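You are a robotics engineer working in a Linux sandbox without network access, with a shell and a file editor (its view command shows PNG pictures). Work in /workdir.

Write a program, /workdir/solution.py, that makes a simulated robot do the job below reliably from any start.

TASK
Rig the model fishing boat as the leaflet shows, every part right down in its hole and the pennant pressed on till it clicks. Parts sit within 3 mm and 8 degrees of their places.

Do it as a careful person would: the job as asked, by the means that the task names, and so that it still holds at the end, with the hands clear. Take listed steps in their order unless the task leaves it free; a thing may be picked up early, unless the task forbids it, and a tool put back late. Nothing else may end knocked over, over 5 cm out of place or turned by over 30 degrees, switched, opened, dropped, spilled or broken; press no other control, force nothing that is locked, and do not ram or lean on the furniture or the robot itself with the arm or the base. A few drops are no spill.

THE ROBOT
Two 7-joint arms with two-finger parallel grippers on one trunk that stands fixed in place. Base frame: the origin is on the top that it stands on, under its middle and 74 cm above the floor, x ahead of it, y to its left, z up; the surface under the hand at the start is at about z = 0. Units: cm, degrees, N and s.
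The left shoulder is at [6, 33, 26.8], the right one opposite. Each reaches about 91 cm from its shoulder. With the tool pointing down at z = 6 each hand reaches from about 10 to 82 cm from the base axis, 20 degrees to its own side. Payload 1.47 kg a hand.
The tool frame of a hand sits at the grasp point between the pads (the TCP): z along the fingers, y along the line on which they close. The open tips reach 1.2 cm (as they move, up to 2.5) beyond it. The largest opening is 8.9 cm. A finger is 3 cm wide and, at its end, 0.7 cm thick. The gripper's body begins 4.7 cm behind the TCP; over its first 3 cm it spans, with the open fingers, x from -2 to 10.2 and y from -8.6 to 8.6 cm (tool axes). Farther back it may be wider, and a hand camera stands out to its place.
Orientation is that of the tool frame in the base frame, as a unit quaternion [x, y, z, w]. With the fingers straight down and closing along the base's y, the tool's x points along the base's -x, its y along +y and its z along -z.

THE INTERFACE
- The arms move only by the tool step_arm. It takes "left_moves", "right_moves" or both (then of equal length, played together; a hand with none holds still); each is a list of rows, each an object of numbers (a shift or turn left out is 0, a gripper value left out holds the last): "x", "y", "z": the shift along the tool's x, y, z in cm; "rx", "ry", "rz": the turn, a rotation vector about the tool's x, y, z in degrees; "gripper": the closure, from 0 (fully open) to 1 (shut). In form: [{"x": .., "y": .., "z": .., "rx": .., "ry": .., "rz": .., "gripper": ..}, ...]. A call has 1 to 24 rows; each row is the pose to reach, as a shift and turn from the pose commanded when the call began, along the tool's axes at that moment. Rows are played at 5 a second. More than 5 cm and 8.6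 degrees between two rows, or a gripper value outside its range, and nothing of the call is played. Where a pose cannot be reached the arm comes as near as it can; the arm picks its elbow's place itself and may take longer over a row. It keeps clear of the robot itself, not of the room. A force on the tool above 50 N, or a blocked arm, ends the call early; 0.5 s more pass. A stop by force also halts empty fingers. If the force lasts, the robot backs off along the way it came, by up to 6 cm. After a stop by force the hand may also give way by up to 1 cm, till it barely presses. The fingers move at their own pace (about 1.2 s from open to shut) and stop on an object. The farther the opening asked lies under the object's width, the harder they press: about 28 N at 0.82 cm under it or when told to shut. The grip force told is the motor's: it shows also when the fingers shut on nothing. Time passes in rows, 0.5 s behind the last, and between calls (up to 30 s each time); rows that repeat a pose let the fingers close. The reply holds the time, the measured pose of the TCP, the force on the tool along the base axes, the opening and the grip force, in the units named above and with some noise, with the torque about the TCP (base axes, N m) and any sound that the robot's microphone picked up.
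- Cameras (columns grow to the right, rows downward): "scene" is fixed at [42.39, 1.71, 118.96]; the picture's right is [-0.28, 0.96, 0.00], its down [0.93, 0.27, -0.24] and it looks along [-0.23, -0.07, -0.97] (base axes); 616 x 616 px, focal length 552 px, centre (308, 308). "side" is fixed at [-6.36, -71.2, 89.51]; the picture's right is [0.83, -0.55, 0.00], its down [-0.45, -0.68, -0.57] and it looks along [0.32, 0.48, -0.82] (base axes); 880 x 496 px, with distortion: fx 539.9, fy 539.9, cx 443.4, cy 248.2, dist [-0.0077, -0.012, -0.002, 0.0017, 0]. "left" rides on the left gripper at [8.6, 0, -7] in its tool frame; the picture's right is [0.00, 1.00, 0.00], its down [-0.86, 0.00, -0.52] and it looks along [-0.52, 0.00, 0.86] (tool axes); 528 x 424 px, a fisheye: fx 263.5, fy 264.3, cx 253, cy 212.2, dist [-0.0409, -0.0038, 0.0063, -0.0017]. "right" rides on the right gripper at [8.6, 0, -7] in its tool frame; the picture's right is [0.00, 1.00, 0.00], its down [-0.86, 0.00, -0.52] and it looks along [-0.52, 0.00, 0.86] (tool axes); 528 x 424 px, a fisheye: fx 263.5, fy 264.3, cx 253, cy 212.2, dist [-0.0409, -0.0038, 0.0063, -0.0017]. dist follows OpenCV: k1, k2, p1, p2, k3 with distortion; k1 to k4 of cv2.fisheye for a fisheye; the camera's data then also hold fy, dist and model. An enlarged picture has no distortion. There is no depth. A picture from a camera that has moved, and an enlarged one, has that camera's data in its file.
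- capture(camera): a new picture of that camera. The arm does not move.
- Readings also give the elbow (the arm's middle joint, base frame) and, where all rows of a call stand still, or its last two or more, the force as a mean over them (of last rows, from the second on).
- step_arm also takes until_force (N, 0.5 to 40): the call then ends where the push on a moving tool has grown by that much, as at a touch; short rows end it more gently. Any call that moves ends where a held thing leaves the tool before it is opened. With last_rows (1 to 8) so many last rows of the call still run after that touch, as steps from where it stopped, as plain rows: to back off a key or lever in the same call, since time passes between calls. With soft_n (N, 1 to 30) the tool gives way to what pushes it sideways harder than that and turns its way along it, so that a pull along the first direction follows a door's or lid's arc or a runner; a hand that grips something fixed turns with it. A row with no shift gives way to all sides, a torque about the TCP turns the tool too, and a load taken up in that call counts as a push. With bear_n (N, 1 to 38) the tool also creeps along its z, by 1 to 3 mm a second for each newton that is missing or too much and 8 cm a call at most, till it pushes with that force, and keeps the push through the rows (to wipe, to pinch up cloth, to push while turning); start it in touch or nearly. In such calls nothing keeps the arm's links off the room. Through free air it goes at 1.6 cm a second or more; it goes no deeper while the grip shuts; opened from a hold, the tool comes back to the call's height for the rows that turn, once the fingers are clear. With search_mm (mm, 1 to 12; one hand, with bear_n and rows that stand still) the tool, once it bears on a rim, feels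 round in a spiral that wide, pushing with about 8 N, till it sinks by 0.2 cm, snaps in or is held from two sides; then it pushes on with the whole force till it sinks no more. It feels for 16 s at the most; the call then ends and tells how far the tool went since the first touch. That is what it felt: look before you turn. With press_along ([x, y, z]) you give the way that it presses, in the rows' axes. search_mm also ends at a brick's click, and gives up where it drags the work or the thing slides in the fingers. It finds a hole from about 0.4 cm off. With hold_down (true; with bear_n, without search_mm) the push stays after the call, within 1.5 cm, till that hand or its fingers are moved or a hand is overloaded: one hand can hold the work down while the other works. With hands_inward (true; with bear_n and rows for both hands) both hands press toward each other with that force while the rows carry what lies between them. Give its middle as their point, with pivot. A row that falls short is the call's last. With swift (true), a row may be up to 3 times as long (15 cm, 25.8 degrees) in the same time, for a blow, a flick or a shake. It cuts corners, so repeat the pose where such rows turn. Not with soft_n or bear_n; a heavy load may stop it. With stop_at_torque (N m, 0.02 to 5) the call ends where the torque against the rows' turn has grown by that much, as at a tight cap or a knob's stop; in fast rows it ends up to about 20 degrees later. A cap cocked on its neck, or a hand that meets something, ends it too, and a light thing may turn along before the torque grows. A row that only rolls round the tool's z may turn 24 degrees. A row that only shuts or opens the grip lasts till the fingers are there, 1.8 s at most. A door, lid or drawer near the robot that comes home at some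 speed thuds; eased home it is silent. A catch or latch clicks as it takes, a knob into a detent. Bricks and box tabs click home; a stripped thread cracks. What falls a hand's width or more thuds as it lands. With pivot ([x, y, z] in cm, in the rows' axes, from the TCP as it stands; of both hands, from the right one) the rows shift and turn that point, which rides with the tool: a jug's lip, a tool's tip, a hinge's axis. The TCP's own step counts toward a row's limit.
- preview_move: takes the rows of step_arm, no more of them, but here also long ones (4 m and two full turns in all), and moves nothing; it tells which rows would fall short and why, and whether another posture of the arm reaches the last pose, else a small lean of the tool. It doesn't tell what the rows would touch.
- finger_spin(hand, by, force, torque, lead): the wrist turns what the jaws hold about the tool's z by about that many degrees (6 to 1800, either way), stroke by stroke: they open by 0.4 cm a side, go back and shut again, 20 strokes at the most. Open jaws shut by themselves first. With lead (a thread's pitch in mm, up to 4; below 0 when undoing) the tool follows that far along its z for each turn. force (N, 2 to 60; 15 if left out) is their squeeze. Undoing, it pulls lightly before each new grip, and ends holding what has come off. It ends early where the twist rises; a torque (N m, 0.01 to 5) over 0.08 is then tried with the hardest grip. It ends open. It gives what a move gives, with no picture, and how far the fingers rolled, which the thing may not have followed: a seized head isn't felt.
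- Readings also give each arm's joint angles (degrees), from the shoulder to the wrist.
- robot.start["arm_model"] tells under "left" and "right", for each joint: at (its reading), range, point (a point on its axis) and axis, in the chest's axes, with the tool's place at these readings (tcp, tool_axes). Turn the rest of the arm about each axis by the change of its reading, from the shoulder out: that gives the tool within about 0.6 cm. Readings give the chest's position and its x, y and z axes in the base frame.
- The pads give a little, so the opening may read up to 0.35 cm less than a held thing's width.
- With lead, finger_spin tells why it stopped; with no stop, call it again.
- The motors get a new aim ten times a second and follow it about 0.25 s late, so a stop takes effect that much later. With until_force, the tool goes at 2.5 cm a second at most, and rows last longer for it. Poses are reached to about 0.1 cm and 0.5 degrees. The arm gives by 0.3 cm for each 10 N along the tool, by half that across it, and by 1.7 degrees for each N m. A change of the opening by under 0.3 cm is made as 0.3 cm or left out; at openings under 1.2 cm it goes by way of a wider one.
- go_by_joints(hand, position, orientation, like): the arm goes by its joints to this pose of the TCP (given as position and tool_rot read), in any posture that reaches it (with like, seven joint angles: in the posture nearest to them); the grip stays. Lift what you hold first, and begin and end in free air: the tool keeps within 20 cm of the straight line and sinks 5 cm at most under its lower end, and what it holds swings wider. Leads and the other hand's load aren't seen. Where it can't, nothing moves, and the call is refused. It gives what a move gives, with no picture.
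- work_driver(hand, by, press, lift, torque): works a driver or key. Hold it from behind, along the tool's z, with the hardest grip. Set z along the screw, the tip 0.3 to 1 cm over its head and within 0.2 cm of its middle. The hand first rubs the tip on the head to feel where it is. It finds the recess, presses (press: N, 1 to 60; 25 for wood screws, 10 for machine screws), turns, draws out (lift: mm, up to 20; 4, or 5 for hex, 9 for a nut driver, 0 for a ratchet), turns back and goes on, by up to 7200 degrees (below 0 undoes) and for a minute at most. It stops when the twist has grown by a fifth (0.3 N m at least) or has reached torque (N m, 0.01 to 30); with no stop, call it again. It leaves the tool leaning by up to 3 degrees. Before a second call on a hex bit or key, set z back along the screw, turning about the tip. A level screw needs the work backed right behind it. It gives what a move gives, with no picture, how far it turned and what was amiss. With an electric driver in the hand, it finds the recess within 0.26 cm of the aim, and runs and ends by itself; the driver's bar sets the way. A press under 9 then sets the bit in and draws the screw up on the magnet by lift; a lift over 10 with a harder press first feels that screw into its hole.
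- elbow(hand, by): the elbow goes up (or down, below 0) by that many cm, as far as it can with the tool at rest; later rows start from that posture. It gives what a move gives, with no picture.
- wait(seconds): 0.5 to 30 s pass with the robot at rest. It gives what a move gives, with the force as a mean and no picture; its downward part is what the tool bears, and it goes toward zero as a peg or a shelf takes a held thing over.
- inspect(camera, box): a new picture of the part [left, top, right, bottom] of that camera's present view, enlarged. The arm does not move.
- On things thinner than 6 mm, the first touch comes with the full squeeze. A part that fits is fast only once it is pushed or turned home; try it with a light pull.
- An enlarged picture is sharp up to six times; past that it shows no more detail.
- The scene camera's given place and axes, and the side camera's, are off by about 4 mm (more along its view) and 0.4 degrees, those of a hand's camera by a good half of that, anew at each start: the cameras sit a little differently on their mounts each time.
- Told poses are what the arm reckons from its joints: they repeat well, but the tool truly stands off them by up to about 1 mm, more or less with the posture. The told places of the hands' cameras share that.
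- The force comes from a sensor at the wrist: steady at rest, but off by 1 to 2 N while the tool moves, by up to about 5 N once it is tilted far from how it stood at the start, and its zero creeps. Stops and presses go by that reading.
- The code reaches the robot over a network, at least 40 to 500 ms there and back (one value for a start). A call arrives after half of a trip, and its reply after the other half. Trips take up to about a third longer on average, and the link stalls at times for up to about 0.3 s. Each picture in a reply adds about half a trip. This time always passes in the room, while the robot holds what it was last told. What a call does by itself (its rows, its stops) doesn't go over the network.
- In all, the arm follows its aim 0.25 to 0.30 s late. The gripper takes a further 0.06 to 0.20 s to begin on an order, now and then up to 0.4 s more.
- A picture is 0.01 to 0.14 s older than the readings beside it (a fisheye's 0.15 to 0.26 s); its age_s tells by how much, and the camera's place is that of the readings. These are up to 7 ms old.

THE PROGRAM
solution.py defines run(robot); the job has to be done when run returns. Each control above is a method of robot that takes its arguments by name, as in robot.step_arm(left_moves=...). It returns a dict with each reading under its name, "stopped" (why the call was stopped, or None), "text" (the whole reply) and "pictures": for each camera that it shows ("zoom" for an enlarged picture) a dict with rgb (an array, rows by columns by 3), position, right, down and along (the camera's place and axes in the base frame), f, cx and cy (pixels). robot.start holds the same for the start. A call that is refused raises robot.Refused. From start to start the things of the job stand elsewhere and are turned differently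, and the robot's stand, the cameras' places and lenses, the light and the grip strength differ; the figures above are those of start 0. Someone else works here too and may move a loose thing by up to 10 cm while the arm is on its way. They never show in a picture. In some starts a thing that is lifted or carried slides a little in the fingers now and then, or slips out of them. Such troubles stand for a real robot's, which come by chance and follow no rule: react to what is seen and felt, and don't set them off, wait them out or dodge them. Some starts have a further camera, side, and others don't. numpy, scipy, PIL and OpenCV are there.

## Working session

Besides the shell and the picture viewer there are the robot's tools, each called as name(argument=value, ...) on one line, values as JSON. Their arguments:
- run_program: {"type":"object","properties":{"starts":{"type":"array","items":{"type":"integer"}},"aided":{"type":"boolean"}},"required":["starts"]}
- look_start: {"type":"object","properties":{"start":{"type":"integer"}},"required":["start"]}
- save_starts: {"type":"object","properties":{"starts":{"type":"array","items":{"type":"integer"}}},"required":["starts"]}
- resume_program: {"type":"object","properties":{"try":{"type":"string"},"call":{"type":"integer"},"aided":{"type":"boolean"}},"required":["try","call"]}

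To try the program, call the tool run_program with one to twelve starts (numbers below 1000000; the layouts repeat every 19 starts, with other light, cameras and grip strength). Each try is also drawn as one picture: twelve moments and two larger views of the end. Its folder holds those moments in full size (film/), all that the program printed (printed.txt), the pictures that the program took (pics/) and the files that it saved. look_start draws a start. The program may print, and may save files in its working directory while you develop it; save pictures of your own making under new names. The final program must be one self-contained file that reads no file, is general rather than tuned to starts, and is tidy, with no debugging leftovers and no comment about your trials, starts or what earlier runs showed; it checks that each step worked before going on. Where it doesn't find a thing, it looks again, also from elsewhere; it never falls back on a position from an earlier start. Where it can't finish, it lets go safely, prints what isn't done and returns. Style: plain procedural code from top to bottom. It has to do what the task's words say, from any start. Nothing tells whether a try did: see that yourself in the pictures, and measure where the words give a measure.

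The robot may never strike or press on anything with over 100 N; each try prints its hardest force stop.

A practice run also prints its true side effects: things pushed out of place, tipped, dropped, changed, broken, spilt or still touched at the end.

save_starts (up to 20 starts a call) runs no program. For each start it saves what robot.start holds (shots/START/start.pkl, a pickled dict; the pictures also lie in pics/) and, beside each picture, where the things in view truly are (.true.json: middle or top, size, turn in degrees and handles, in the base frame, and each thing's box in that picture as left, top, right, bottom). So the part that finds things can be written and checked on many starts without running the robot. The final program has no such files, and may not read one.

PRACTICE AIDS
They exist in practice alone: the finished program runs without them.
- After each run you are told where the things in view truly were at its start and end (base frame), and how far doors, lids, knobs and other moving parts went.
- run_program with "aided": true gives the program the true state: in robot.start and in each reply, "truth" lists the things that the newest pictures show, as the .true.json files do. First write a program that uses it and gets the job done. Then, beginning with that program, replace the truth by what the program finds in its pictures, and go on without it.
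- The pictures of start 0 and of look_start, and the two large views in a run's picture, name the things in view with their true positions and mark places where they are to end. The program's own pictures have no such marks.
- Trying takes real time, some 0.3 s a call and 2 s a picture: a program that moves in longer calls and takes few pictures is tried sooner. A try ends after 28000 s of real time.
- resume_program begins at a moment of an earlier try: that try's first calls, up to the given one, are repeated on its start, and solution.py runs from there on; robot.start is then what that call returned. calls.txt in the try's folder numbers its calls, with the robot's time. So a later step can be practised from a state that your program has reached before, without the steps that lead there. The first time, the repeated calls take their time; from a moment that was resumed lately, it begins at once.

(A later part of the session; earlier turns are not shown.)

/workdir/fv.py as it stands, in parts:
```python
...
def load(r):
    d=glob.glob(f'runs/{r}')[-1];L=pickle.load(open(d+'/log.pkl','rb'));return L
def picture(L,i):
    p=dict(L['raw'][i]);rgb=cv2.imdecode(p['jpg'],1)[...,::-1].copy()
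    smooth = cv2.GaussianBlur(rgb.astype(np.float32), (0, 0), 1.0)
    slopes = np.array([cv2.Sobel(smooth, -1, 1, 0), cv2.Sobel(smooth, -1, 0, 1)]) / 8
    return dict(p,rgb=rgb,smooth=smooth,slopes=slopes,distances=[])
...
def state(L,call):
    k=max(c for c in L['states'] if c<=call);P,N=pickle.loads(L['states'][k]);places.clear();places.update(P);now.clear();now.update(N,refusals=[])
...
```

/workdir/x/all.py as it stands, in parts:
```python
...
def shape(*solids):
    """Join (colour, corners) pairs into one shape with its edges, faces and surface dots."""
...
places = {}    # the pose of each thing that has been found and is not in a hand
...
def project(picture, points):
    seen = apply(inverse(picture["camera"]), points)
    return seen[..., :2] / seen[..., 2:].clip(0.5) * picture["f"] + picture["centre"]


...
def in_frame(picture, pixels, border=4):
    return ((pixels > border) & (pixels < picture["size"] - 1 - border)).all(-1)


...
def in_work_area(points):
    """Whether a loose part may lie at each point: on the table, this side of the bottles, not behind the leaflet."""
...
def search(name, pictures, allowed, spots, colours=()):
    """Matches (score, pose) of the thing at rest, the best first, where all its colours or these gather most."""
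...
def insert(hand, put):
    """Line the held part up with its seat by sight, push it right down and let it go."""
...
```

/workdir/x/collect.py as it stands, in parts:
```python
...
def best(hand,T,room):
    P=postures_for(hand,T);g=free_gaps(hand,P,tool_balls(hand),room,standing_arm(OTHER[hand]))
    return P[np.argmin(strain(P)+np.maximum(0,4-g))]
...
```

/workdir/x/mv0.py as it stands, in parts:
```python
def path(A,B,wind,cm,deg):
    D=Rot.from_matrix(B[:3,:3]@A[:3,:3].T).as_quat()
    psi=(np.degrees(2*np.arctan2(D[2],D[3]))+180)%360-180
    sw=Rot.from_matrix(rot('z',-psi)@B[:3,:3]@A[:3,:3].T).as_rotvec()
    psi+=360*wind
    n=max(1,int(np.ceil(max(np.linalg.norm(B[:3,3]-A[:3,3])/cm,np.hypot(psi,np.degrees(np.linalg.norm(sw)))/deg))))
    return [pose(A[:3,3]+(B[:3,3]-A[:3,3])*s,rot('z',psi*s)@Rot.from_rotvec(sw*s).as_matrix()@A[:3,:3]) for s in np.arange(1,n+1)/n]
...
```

View /workdir/runs/035_start70/film.png

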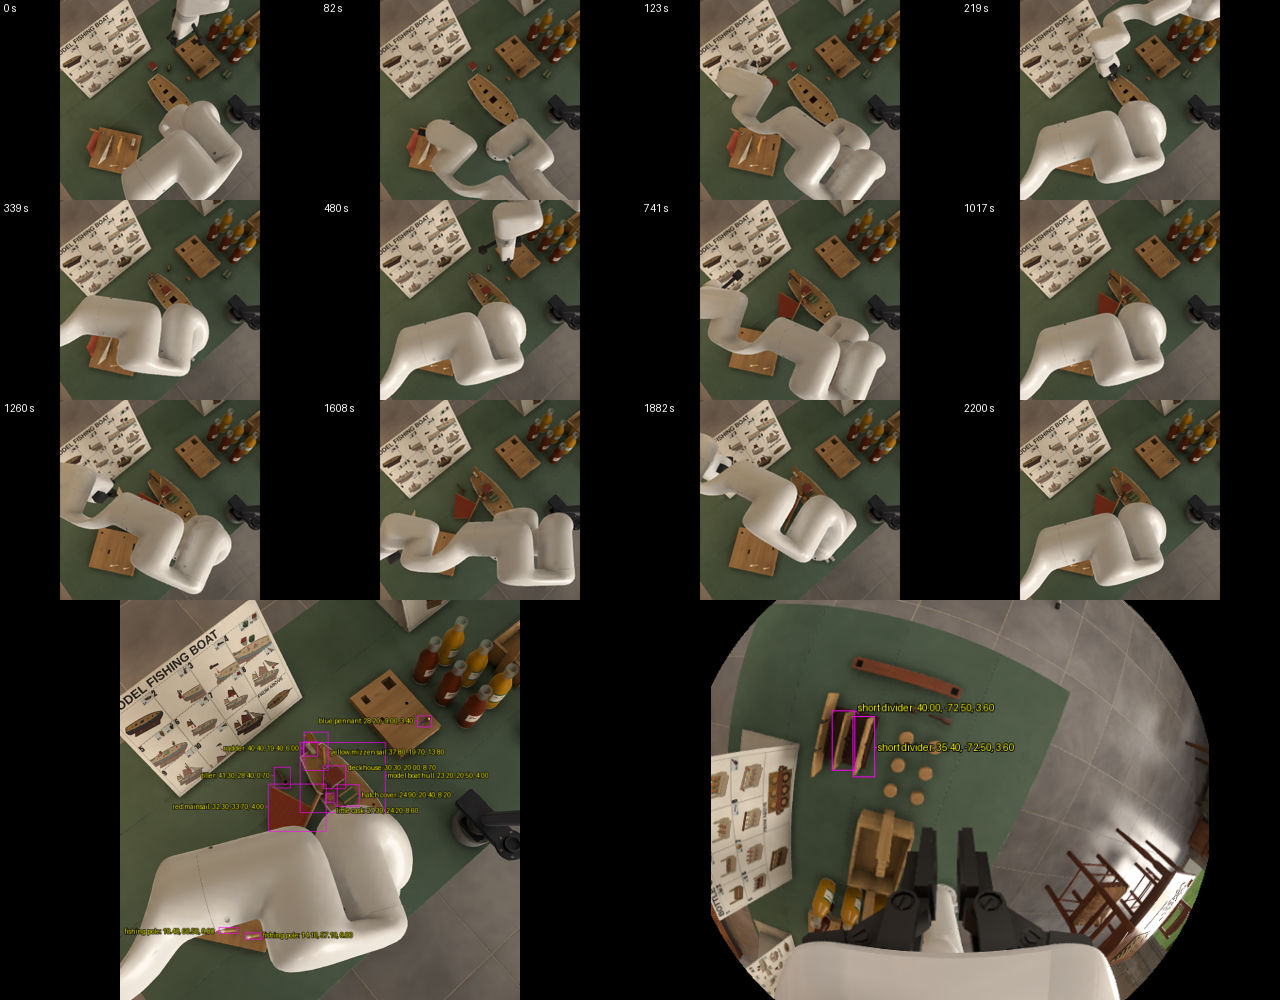

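```bash
cd /workdir && cat > x/edge.py <<'EOF'
import sys;sys.path.insert(0,'/workdir')
from fv import *
import re
ims=[]
for s in (70,61,62,65):
    L=load(f'028_start{s}');state(L,60);ids=eval(re.search(r'search hull (\[.*?\])',open(f'runs/028_start{s}/printed.txt').read())[1])
    g=np.stack(np.meshgrid(np.arange(110,-30,-.5),np.arange(130,-120,-.5),0,indexing='ij'),-1)[:,:,0];im=np.zeros((*g.shape[:2],3),np.uint8);best=np.full(g.shape[:2],1e9)
    for i in ids:
        p=picture(L,i);u=project(p,g);d=np.where(in_frame(p,u),abs(g[...,1]-p['camera'][1,3]),1e9);m=d<best;best[m]=d[m]
        im[m]=cv2.remap(p['rgb'],np.float32(u),None,1)[m]
    w=in_work_area(g.reshape(-1,3)).reshape(g.shape[:2]).astype(np.uint8);im[cv2.dilate(w,np.ones((3,3)))!=w]=(255,0,255)
    print(s,places['clutter'][:2,3],places['leaflet'][:2,3]);ims.append(im)
cv2.imwrite('v/a.png',np.vstack([np.hstack(ims[:2]),np.hstack(ims[2:])])[...,::-1])
EOF
python3 x/edge.py
```

```text
70 [ 30.58 -19.45] [54.23 30.74]
61 [ 30.64 -49.55] [53.94  1.25]
62 [ 30.5  -39.43] [52.79  8.1 ]
65 [ 30.45 -29.54] [51.55 22.16]
```

View /workdir/v/a.png

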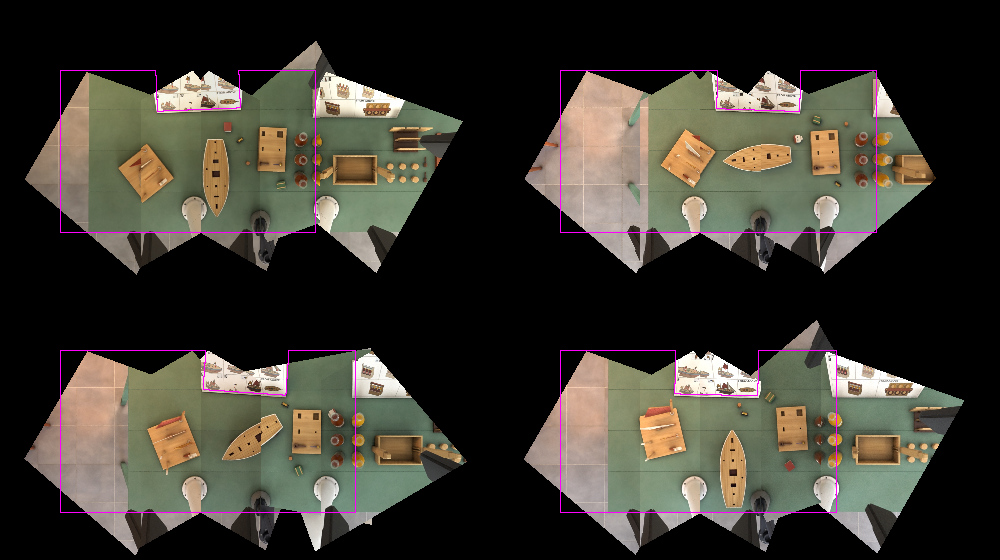

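```bash
cd /workdir && ls && cat mk.sh && wc -l src/*.py
```

```text
bm.py
bu.py
dev.py
ed.py
fm.py
fv.py
fz.py
lg.py
mk.sh
mon.py
pics
rs.py
runs
shots
sim.py
sm.py
sm.sh
solution.py
sq.sh
src
ss.sh
start0
sv.py
t.py
t2.py
tp.py
tr.py
two.sh
v
x
cd /workdir; (cat src/*.py; echo "TRACED=[n for n in 'install take insert locate set_down press_home take_stock drag'.split() if n in globals()]"; cat x/debug.py $@) > solution.py
   165 src/a_geometry.py
   213 src/b_models.py
   227 src/c_arms.py
   188 src/d_motion.py
   409 src/e_vision.py
   257 src/f_finding.py
   282 src/g_planning.py
   366 src/h_job.py
  2107 total
```

```bash
cd /workdir && cat src/a_geometry.py src/b_models.py
```

```text
import contextlib
import functools
import time

import numpy as np
import cv2
from scipy import ndimage
from scipy.sparse.csgraph import dijkstra
from scipy.spatial import ConvexHull, cKDTree
from scipy.spatial.transform import Rotation

# ---------------------------------------------------------------- poses (4 x 4, cm)

EX, EY, EZ = np.eye(3)


def pose(point=(0, 0, 0), axes=np.eye(3)):
    T = np.eye(4)
    T[:3, :3] = axes
    T[:3, 3] = point
    return T


def turn(axis, degrees):
    return cv2.Rodrigues(np.asarray(axis, float) * np.radians(degrees))[0]


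def turn_vector(axes):
    return Rotation.from_matrix(axes).as_rotvec(degrees=True)


def turn_angle(axes):
    return np.degrees(np.arccos(np.clip((np.trace(axes[:3, :3]) - 1) / 2, -1, 1)))


def inverse(T):
    return pose(-T[:3, 3] @ T[:3, :3], T[:3, :3].T)


def apply(T, points):
    return np.asarray(points) @ T[:3, :3].T + T[:3, 3]


def shifted(T, shift):
    return pose(T[:3, 3] + shift, T[:3, :3])


def twist(change):
    """The pose for a shift (cm) and a rotation vector (radians)."""
    return pose(change[:3], cv2.Rodrigues(np.array(change[3:], float))[0])


def twists(changes):
    poses = np.tile(np.eye(4), (len(changes), 1, 1))
    poses[:, :3, 3], poses[:, :3, :3] = changes[:, :3], Rotation.from_rotvec(changes[:, 3:]).as_matrix()
    return poses


def apply_each(poses, points):
    return points @ poses[:, :3, :3].transpose(0, 2, 1) + poses[:, None, :3, 3]


def is_near(A, B, distance, angle):
    return np.linalg.norm(A[:3, 3] - B[:3, 3]) < distance and turn_angle(inverse(A) @ B) < angle


def unit(v):
    return v / (np.linalg.norm(v, axis=-1, keepdims=True) + 1e-12)


# ---------------------------------------------------------------- shapes made of convex solids


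def span(size):
    return (-size / 2, size / 2) if np.isscalar(size) else size


def box(x, y, z, bevel=0.0):
    """Corners of a box; each side is a length about zero or a (low, high) pair."""
    corners = np.array([(a, b, c) for a in span(x) for b in span(y) for c in span(z)], float)
    if not bevel:
        return corners
    inward = np.sign(corners.mean(0) - corners) * bevel
    return np.vstack([corners + inward * (1 - axis) for axis in np.eye(3)])


def lathe(profile, at=(0, 0, 0), axes=np.eye(3), sides=20):
    """Corners of a round solid from (radius, height) pairs."""
    angles = np.arange(sides) * 2 * np.pi / sides
    rings = [(r * np.cos(a), r * np.sin(a), z) for r, z in profile for a in angles]
    return apply(pose(at, axes), rings)


def rod(start, end, radius, sides=12):
    along = unit(np.subtract(end, start))
    across = unit(np.cross(along, EZ))
    axes = np.array([across, np.cross(along, across), along]).T
    length = np.linalg.norm(np.subtract(end, start))
    return lathe([(radius, 0), (radius, length)], start, axes, sides)


def plate(outline, thickness):
    """Corners of a flat solid from its outline in x and z."""
    return np.array([(x, y, z) for x, z in outline for y in span(thickness)], float)


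def peg(x, y, length, at=(0, 0, 0)):
    """A square peg with a tapered end; a negative length points down."""
    shaft = box(x, y, (0, length - 0.14 * np.sign(length)))
    return np.vstack([shaft, box(x - 0.2, y - 0.2, (length, length))[::2]]) + at


def thin(points, spacing):
    """One of the points from each cell of a grid."""
    cells = np.round(points / spacing) @ (1, 1e3, 1e6)
    return points[np.unique(cells, return_index=True)[1]]


def shape(*solids):
    """Join (colour, corners) pairs into one shape with its edges, faces and surface dots."""
    corners, planes, first_plane, ends, normals, owner, facets = [], [], [], [], [], [], []
    for number, (_, points) in enumerate(solids):
        skin = ConvexHull(points)
        faces = skin.equations
        for i, (triangle, neighbours) in enumerate(zip(skin.simplices, skin.neighbors)):
            facets.append((points[triangle], faces[i, :3], number))
            for k, j in enumerate(neighbours):
                if i < j and faces[i, :3] @ faces[j, :3] < 0.99999:
                    ends.append(np.delete(triangle, k) + len(corners))
                    normals.append((faces[i, :3], faces[j, :3]))
                    owner.append(number)
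        first_plane.append(len(planes))
        planes.extend(np.unique(np.round(faces, 5), axis=0))
        corners.extend(points)
    corners, planes = np.array(corners), np.array(planes)
    triangles, facing, source = map(np.array, zip(*facets))
    sides = triangles[:, 1:] - triangles[:, :1]
    areas = np.linalg.norm(np.cross(sides[:, 0], sides[:, 1]), axis=1) / 2
    chance = np.random.default_rng(0)
    count = int(np.clip(areas.sum() * 40, 2000, 15000))
    drawn = chance.choice(len(areas), count, p=areas / areas.sum())
    dots = np.einsum("nk,nkj->nj", chance.dirichlet((1, 1, 1), count), triangles[drawn])
    beyond = (dots + facing[drawn] * 0.002) @ planes[:, :3].T + planes[:, 3]
    outside = np.maximum.reduceat(beyond, first_plane, axis=1).min(1) > 0
    dots, drawn = dots[outside], drawn[outside]
    middle = (corners.min(0) + corners.max(0)) / 2
    return dict(solids=solids, corners=corners, planes=planes, first_plane=first_plane,
                ends=np.array(ends), normals=np.array(normals), owner=np.array(owner),
                colours=np.array([colour for colour, _ in solids]),
                dots=dots, dot_normals=facing[drawn], dot_owner=source[drawn],
                area=areas.sum() * outside.mean(), middle=middle,
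                radius=np.linalg.norm(corners - middle, axis=1).max(),
                crust=thin(np.vstack([corners, dots]), 0.25 if areas.sum() < 2500 else 0.5))


def ray_hits(body, eye, targets):
    """For each ray and solid: the share of the way to the target at which it enters, or inf."""
    planes = body["planes"]
    slope = (targets - eye) @ planes[:, :3].T + 1e-12
    share = -(planes[:, :3] @ eye + planes[:, 3]) / slope
    enter = np.maximum.reduceat(np.where(slope < 0, share, 0), body["first_plane"], axis=1)
    leave = np.minimum.reduceat(np.where(slope > 0, share, np.inf), body["first_plane"], axis=1)
    return np.where(enter < leave, enter, np.inf)


# ---------------------------------------------------------------- the kit and what stands around it
# A part's origin lies on the axis of its peg or socket, level with the face it sits on; x is forward.


def spot(x, y, size):
    """The dark mouth of a round (diameter) or square (two sides) hole."""
    if np.isscalar(size):
        return "dark", lathe([(size / 2, -0.01), (size / 2, 0.008)], (x, y, 0), sides=16)
    return "dark", box(*size, (-0.01, 0.008)) + (x, y, 0)


def round_peg(radius, length):
    return lathe([(radius, 0), (radius, 0.13 - length), (radius - 0.1, -length)])


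def collar(radius, height):
    return lathe([(radius, 0), (radius, height - 0.06), (radius - 0.06, height)])


def deck_plan(inset, *heights):
    """Corners round the outline of the deck, drawn in by the inset, at each of the heights."""
    half = (3.22, 3.93, 4.52, 4.98, 5.28, 5.46, 5.5, 5.39, 5.02, 4.35, 3.36, 1.95, 0.25)
    side = np.column_stack([np.linspace(-1, 1, 13) * (16.5 - inset), np.subtract(half, inset)])
    return np.array([(x, y, z) for z in heights for x, y in np.vstack([side, side[::-1] * (1, -1)])])


def gaff_rig(colour, boom, throat, peak):
    """Boom, gaff and cloth of a four-cornered sail."""
    return (("brown", rod((0, 0, 4.6), (-boom, 0, 5), 0.235)), ("brown", rod((0, 0, throat), (peak[0], 0, peak[1]), 0.195)),
            (colour, plate([(0, 4.6), (0.3 - boom, 5), peak, (0, throat)], 0.2)))


def finger_layer(half, base, tip, rounding, inner, outer):
    side = [(half, base), (half, tip - rounding), (half - 0.3 * rounding, tip - 0.3 * rounding),
            (half - rounding, tip)]
    return "black", plate(side + [(-x, z) for x, z in side], (inner, outer))


HOLES = {"rudder": (0.72, 0.72), "mizzen": (0.82, 0.82), "deckhouse": (1.62, 2.42), "hatch": (2.82, 3.22),
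         "mainsail": (1.02, 1.02), "windlass": (0.72, 2.02), "jib": (2.02, 0.82), "cask": 0.82, "pole": 0.62}

# In the leaflet's order: what each part goes on, and where.
SEATS = {
    "rudder": ("hull", pose((-15.3, 0, 0))),
    "tiller": ("rudder", pose((-2.1, 0, 1.2))),
    "deckhouse": ("hull", pose((-7.1, 0, 0))),
    "hatch": ("hull", pose((-1.7, 0, 0))),
    "cask": ("hull", pose((-3.9, -3.9, 0))),
    "windlass": ("hull", pose((7.9, 0, 0))),
    "mizzen": ("hull", pose((-10.9, 0, 0))),
    "mainsail": ("hull", pose((3.5, 0, 0))),
    "jib": ("hull", pose((12.1, 0, 0))),
    "pole 1": ("hull", pose((3.5, -3.8, 0))),
    "pole 2": ("hull", pose((3.5, 3.8, 0))),
    "pennant": ("mainsail", pose((0, 0, 18.4)))}

# The slot that each part has in its rack.
SLOTS = {
    "rudder": ("sail_rack", pose((6.55, -8, 4.6))),
    "mizzen": ("sail_rack", pose((7, -2.5, 0), turn(EY, -2))),
    "mainsail": ("sail_rack", pose((7, 8.5, 0), turn(EY, -2))),
    "jib": ("sail_rack", pose((-0.8, 3, 0))),
    "pole 1": ("sail_rack", pose((-6, -8, 0))),
    "pole 2": ("sail_rack", pose((-6, -2.5, 0))),
    "tiller": ("fittings_rack", pose((-5.5, -7, 0))),
    "pennant": ("fittings_rack", pose((5, -7, 0))),
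    "deckhouse": ("fittings_rack", pose((-3.9, 7.5, 0))),
    "hatch": ("fittings_rack", pose((4, 7.5, 0))),
    "windlass": ("fittings_rack", pose((-3.9, 0, 0))),
    "cask": ("fittings_rack", pose((4, 0, 0)))}
FITTINGS = ("deckhouse", "hatch", "windlass", "cask")

DECK_HOLES = [spot(*T[:2, 3], HOLES[name.split()[0]]) for name, (on, T) in SEATS.items() if on == "hull"]
WATERLINES = ((-0.05, 1, 1), (-2, 1, 1), (-3.5, 0.97, 0.86), (-5, 0.92, 0.55), (-6.2, 0.86, 0.08))

SHAPES = {
    "hull": shape(("any", np.vstack([deck_plan(0, z) * (long, wide, 1) + (16.5 * long - 16.5, 0, 0)
                                     for z, long, wide in WATERLINES])),
                  ("any", box((-12.5, 10.5), 8.4, (-8, -7.1))),
                  *[("any", box(0.8, 6.6, (-7.2, -4.8)) + (x, 0, 0)) for x in (-7.6, 4.6)],
                  ("wood", deck_plan(0.02, -0.1, 0)), *DECK_HOLES,
                  *[("white", rod(a, b, 0.175, 6)) for a, b in zip(deck_plan(0, 0), deck_plan(0, 0, 0)[1:])]),
    "sail_rack": shape(("wood", box(19, 21, (-2.4, 0), 0.06))),
    "fittings_rack": shape(("wood", box(14, 21, (-2.4, 0), 0.06)),
                           *[spot(*SLOTS[name][1][:2, 3], HOLES[name]) for name in FITTINGS],
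                           *[("any", peg(0.5, 0.5, 0.9, SLOTS[name][1][:3, 3])) for name in ("tiller", "pennant")]),
    "rudder": shape(("white", box((-2.8, 0.6), 1.2, (0, 1.2), 0.07)), ("white", peg(0.8, 0.8, 1.7, (-2.1, 0, 1))),
                    ("red", peg(0.7, 0.7, -1.35)), ("red", box((-2.8, -1.54), 0.5, (-6.6, 0.1))),
                    ("red", plate([(-2.8, -1.2), (-4.6, -4), (-4.6, -6.6), (-1.54, -6.6), (-1.54, -1.2)], 0.5))),
    "tiller": shape(("dark", box(1.77, 1.77, (0, 1.3), 0.03)), ("black", box(0.8, 0.8, (-0.004, 1.304))),
                    ("dark", box((0.5, 4.97), 0.58, (0.06, 1.24), 0.12))),
    "deckhouse": shape(("red", box(3.6, 4, (2.17, 2.6), 0.12)), ("white", box(3.2, 3.6, (0, 2.3), 0.05)),
                       ("white", peg(1.6, 2.4, -1.2)),
                       *[("black", rod((x, -1.82, 1.25), (x, 1.82, 1.25), 0.3)) for x in (-0.7, 0.7)]),
    "hatch": shape(("green", box(3.6, 4, (0, 1.4), 0.09)), ("green", peg(2.8, 3.2, -1)),
                   *[("wood", box(x, 4, (1.38, 1.5))) for x in ((0.8, 1.2), (-1.2, -0.8))]),
    "cask": shape(("brown", lathe([(0.79, 0), (0.91, 0.6), (0.93, 1.2), (0.91, 1.8), (0.79, 2.39)])),
                  ("brown", round_peg(0.4, 1.2)),
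                  *[("black", lathe([(0.935, z - 0.11), (0.935, z + 0.11)])) for z in (0.55, 1.83)]),
    "windlass": shape(("black", box(1.4, 3.6, (0, 0.4), 0.07)), ("black", peg(0.7, 2, -1.2)),
                      *[("black", box(1.2, y, (0.2, 1.91), 0.08)) for y in ((1.1, 1.5), (-1.5, -1.1))],
                      *[("yellow", lathe([(0.45, 0), (0.55, y)], (0, 0, 1.24), turn(EX, 90), 12))
                        for y in (1.1, -1.1)]),
    "mizzen": shape(("white", collar(0.75, 0.5)), ("brown", lathe([(0.395, 0.1), (0.315, 13.5)])),
                    ("brown", peg(0.8, 0.8, -1.8)), *gaff_rig("yellow", 7.8, 9, (-4.65, 12.17))),
    "mainsail": shape(("white", collar(0.85, 0.5)), ("brown", lathe([(0.495, 0.1), (0.4, 18.45)])),
                      ("brown", peg(1, 1, -1.8)), ("brown", lathe([(0.25, 18), (0.25, 19.3), (0.15, 19.5)])),
                      *gaff_rig("red", 12.48, 12.27, (-7.55, 16.62))),
    "jib": shape(("brown", box(2.76, 1.39, (0, 1.37), 0.08)), ("brown", peg(2, 0.8, -1.8)),
                 ("brown", rod((0, 0, 0.75), (8.37, 0, 1.09), 0.295)),
                 ("white", plate([(-3.39, 3.39), (-5.97, 14.46), (7.8, 1.19)], 0.22))),
    "pole": shape(("wood", collar(0.545, 0.45)), ("wood", lathe([(0.405, 0.1), (0.345, 13.5)])),
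                  ("white", lathe([(0.345, 13.5), (0.28, 16.5)])), ("wood", round_peg(0.3, 1.8))),
    "pennant": shape(("yellow", lathe([(0.645, 0), (0.645, 1.58), (0.31, 1.95)])),
                     ("blue", plate([(-3.6, 1), (-0.5, 0.28), (-0.5, 1.72)], 0.16))),
    "bottle": shape(("juice", lathe([(2.6, 0), (2.6, 9.8), (2.3, 11.3), (1.5, 13)])),
                    ("any", lathe([(1.5, 13), (1.5, 16.5)]))),
    "leaflet": shape(("white", plate([(0, 0.6), (13.9, 26.5), (14.1, 26.4), (0.2, 0.5)], 42)),
                     ("any", plate([(0.4, 0), (14.1, 26), (19.3, 0)], 41.6))),
    "clutter": shape(("any", box((-12, 45), (-16, -6), (0, 17))), ("any", box((-12, 45), (-80, -16), (0, 25))),
                     ("any", box((27, 45), (-16, -6), (0, 27)))),
    "foot": shape(("any", lathe([(6.4, 0), (6.4, 1.5)])), ("any", lathe([(4.8, 0), (4.8, 20)]))),
    "post": shape(("any", lathe([(4.8, 0), (4.8, 12)])), ("any", box((-11, 6), 6, (9, 12)))),
    "finger": shape(finger_layer(1.46, -3.65, -0.04, 0.26, 0, 0.19), finger_layer(1.6, -4, 0, 0.26, 0.19, 0.69),
                    finger_layer(0.79, -4.3, -0.78, 0.47, 0.69, 1.39), ("any", box(3.4, (0.1, 4.4), (-9, -3.4)))),
    "palm": shape(("any", np.vstack([box(4, 10, (-5, -4.7)), box(7.6, 10, (-15, -9))])))}


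def headings(*angles):
    return [turn(EZ, angle - 90) for angle in angles]


# Where the pads may take a part: the point between them, the turns that give the line on which
# they close, the part's width there, and how much less that grip is liked.
ACROSS, LENGTHWISE, ANY_WAY = headings(90, 270), headings(0, 180), headings(*range(0, 360, 30))
END_TO_END = [turn(EX, 90), turn(EX, -90)]
GRIPS = {
    "rudder": [((-0.9, 0, 0.95), ACROSS, 1.2, 0), ((-1.1, 0, 0.9), LENGTHWISE, 3.4, 1)],
    "tiller": [((0, 0, 0.95), ACROSS, 1.8, 0)],
    "deckhouse": [((0, 0, 2.4), LENGTHWISE, 3.6, 0), ((0, 0, 2.4), ACROSS, 4, 0)],
    "hatch": [((0, 0, 0.95), LENGTHWISE, 3.6, 0), ((0, 0, 0.95), ACROSS, 4, 0)],
    "cask": [((0, 0, 1.4), ANY_WAY, 1.87, 0)],
    "windlass": [((0, 0, 1.4), ACROSS, 3, 0), ((0, 0, 1.4), LENGTHWISE, 1.2, 0)],
    "mizzen": [((0, 0, 10), ACROSS, 0.7, 0), ((0, 0, 12.6), ANY_WAY, 0.67, 0.4)],
    "mainsail": [((0, 0, 15.8), ACROSS, 0.88, 0), ((0, 0, 17), ANY_WAY, 0.87, 0.3)],
    "jib": [((0, 0, 0.95), ACROSS, 1.4, 0), ((0, 0, 6.6), ACROSS, 0.2, 0), ((-3.3, 0, 9.8), ACROSS, 0.2, 0.6)],
    "pole": [((0, 0, 12.8), ANY_WAY, 0.72, 0), ((0, 0, 14.8), ANY_WAY, 0.7, 0.3)],
    "pennant": [((0, 0, 1.3), ACROSS, 1.29, 0), ((0, 0, 1.3), headings(60, 120, 240, 300), 1.29, 0.5)]}

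# More grips, good only for picking a part up and holding it out to the other hand.
HANDLES = {
    "rudder": [((-3.1, 0, -5), ACROSS, 0.5, 0), *[((-3.07, y, -5.3), LENGTHWISE, 3.06, 1) for y in (-0.15, 0.15)]],
    "tiller": [((3.8, 0, 0.65), ACROSS, 0.58, 0), ((3.8, 0, 0.65), END_TO_END, 1.18, 0)],
    "deckhouse": [((0, 0, -0.8), LENGTHWISE, 1.6, 0), ((0, 0, -0.8), ACROSS, 2.4, 0),
                  ((0, 0, 0.7), END_TO_END, 3.8, 1)],
    "hatch": [((0, 0, -0.7), LENGTHWISE, 2.8, 0), ((0, 0, -0.7), ACROSS, 3.2, 0), ((0, 0, 0.25), END_TO_END, 2.5, 1)],
    "cask": [((0, 0, -0.7), ANY_WAY, 0.8, 0), ((0, 0, -0.6), headings(*range(0, 360, 10)), 1.87, 1),
             ((0, 0, 0.6), END_TO_END, 3.6, 1)],
    "windlass": [((0, 0, -0.8), LENGTHWISE, 0.7, 0), ((0, 0, -0.8), ACROSS, 2, 0), ((0, 0, 0.3), END_TO_END, 3, 1)],
    "mizzen": [((0, 0, 2.5), ANY_WAY, 0.77, 0), ((0, 0, 0), ANY_WAY, 1.5, 2), ((-4.6, 0, 8), ACROSS, 0.2, 1),
               ((0, 0, 7), ACROSS, 0.72, 1)],
    "mainsail": [((0, 0, 2.5), ANY_WAY, 0.97, 0), ((0, 0, 0), ANY_WAY, 1.7, 2), ((-8.5, 0, 9.5), ACROSS, 0.2, 1),
                 ((0, 0, 8.5), ACROSS, 0.9, 1)],
    "jib": [((0, 0, -1.2), LENGTHWISE, 2, 0), ((0, 0, -1.2), ACROSS, 0.8, 0), ((6, 0, 1), ACROSS, 0.6, 1),
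            ((-0.4, 0, -0.2), END_TO_END, 3.17, 1)],
    "pole": [((0, 0, z), ANY_WAY, 0.77, 0) for z in (3, 8, 10.5)],
    "pennant": [((-2.3, 0, 1), ACROSS, 0.16, 0), ((0, 0, 1), END_TO_END, 1.95, 1)]}

# How far each part goes in from the first touch.
STROKES = {"rudder": 1.4, "tiller": 1.5, "deckhouse": 1.2, "hatch": 1.0, "cask": 1.2, "windlass": 1.2,
           "mizzen": 1.8, "mainsail": 1.8, "jib": 1.8, "pole": 1.8, "pennant": 1.1}

TOPS = ("hull", "fittings_rack", "sail_rack")
ROUND = ("cask", "pole", "bottle")
REVERSIBLE = ("deckhouse", "hatch", "windlass")


def kind(name):
    return name.split()[0]


def same_turns(name, every=30):
    """The turns about its own axis under which a thing looks and fits the same."""
    every = every if kind(name) in ROUND else 180 if name in REVERSIBLE else 360
    return [pose(axes=turn(EZ, angle)) for angle in range(0, 360, every)]


@functools.cache
def rest_poses(name):
    """The ways in which a thing can rest on a level top at z = 0, with its middle over the origin."""
    body = SHAPES[kind(name)]
    downs = [-EZ]
    if name in SEATS:
        centre = body["dots"].mean(0)
        faces = ConvexHull(body["corners"]).equations
        heights = -(faces[:, :3] @ centre + faces[:, 3])
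        downs = []
        for down in faces[np.argsort(heights), :3]:
            nudged = down + 0.07 * unit(np.cross(down, lathe([(1, 0.4), (1, -0.4)], sides=6)))
            met = faces[np.argmax(nudged @ faces[:, :3].T / heights, axis=1), :3]
            twins = np.array([T[:3, :3] @ down for T in same_turns(name, 6)])
            if (met @ twins.T).max(1).min() > 0.99 and all((twins @ known).max() < 0.97 for known in downs):
                downs.append(down)
    poses = []
    for down in downs:
        if kind(name) in ROUND:
            down = np.array([0, np.hypot(*down[:2]), down[2]])
        axes = turn(unit(np.cross(down + 1e-9, -EZ)), np.degrees(np.arccos(np.clip(-down[2], -1, 1))))
        x, y, _ = axes @ body["middle"]
        poses.append(pose((-x, -y, (body["corners"] @ down).max()), axes))
    return poses
```

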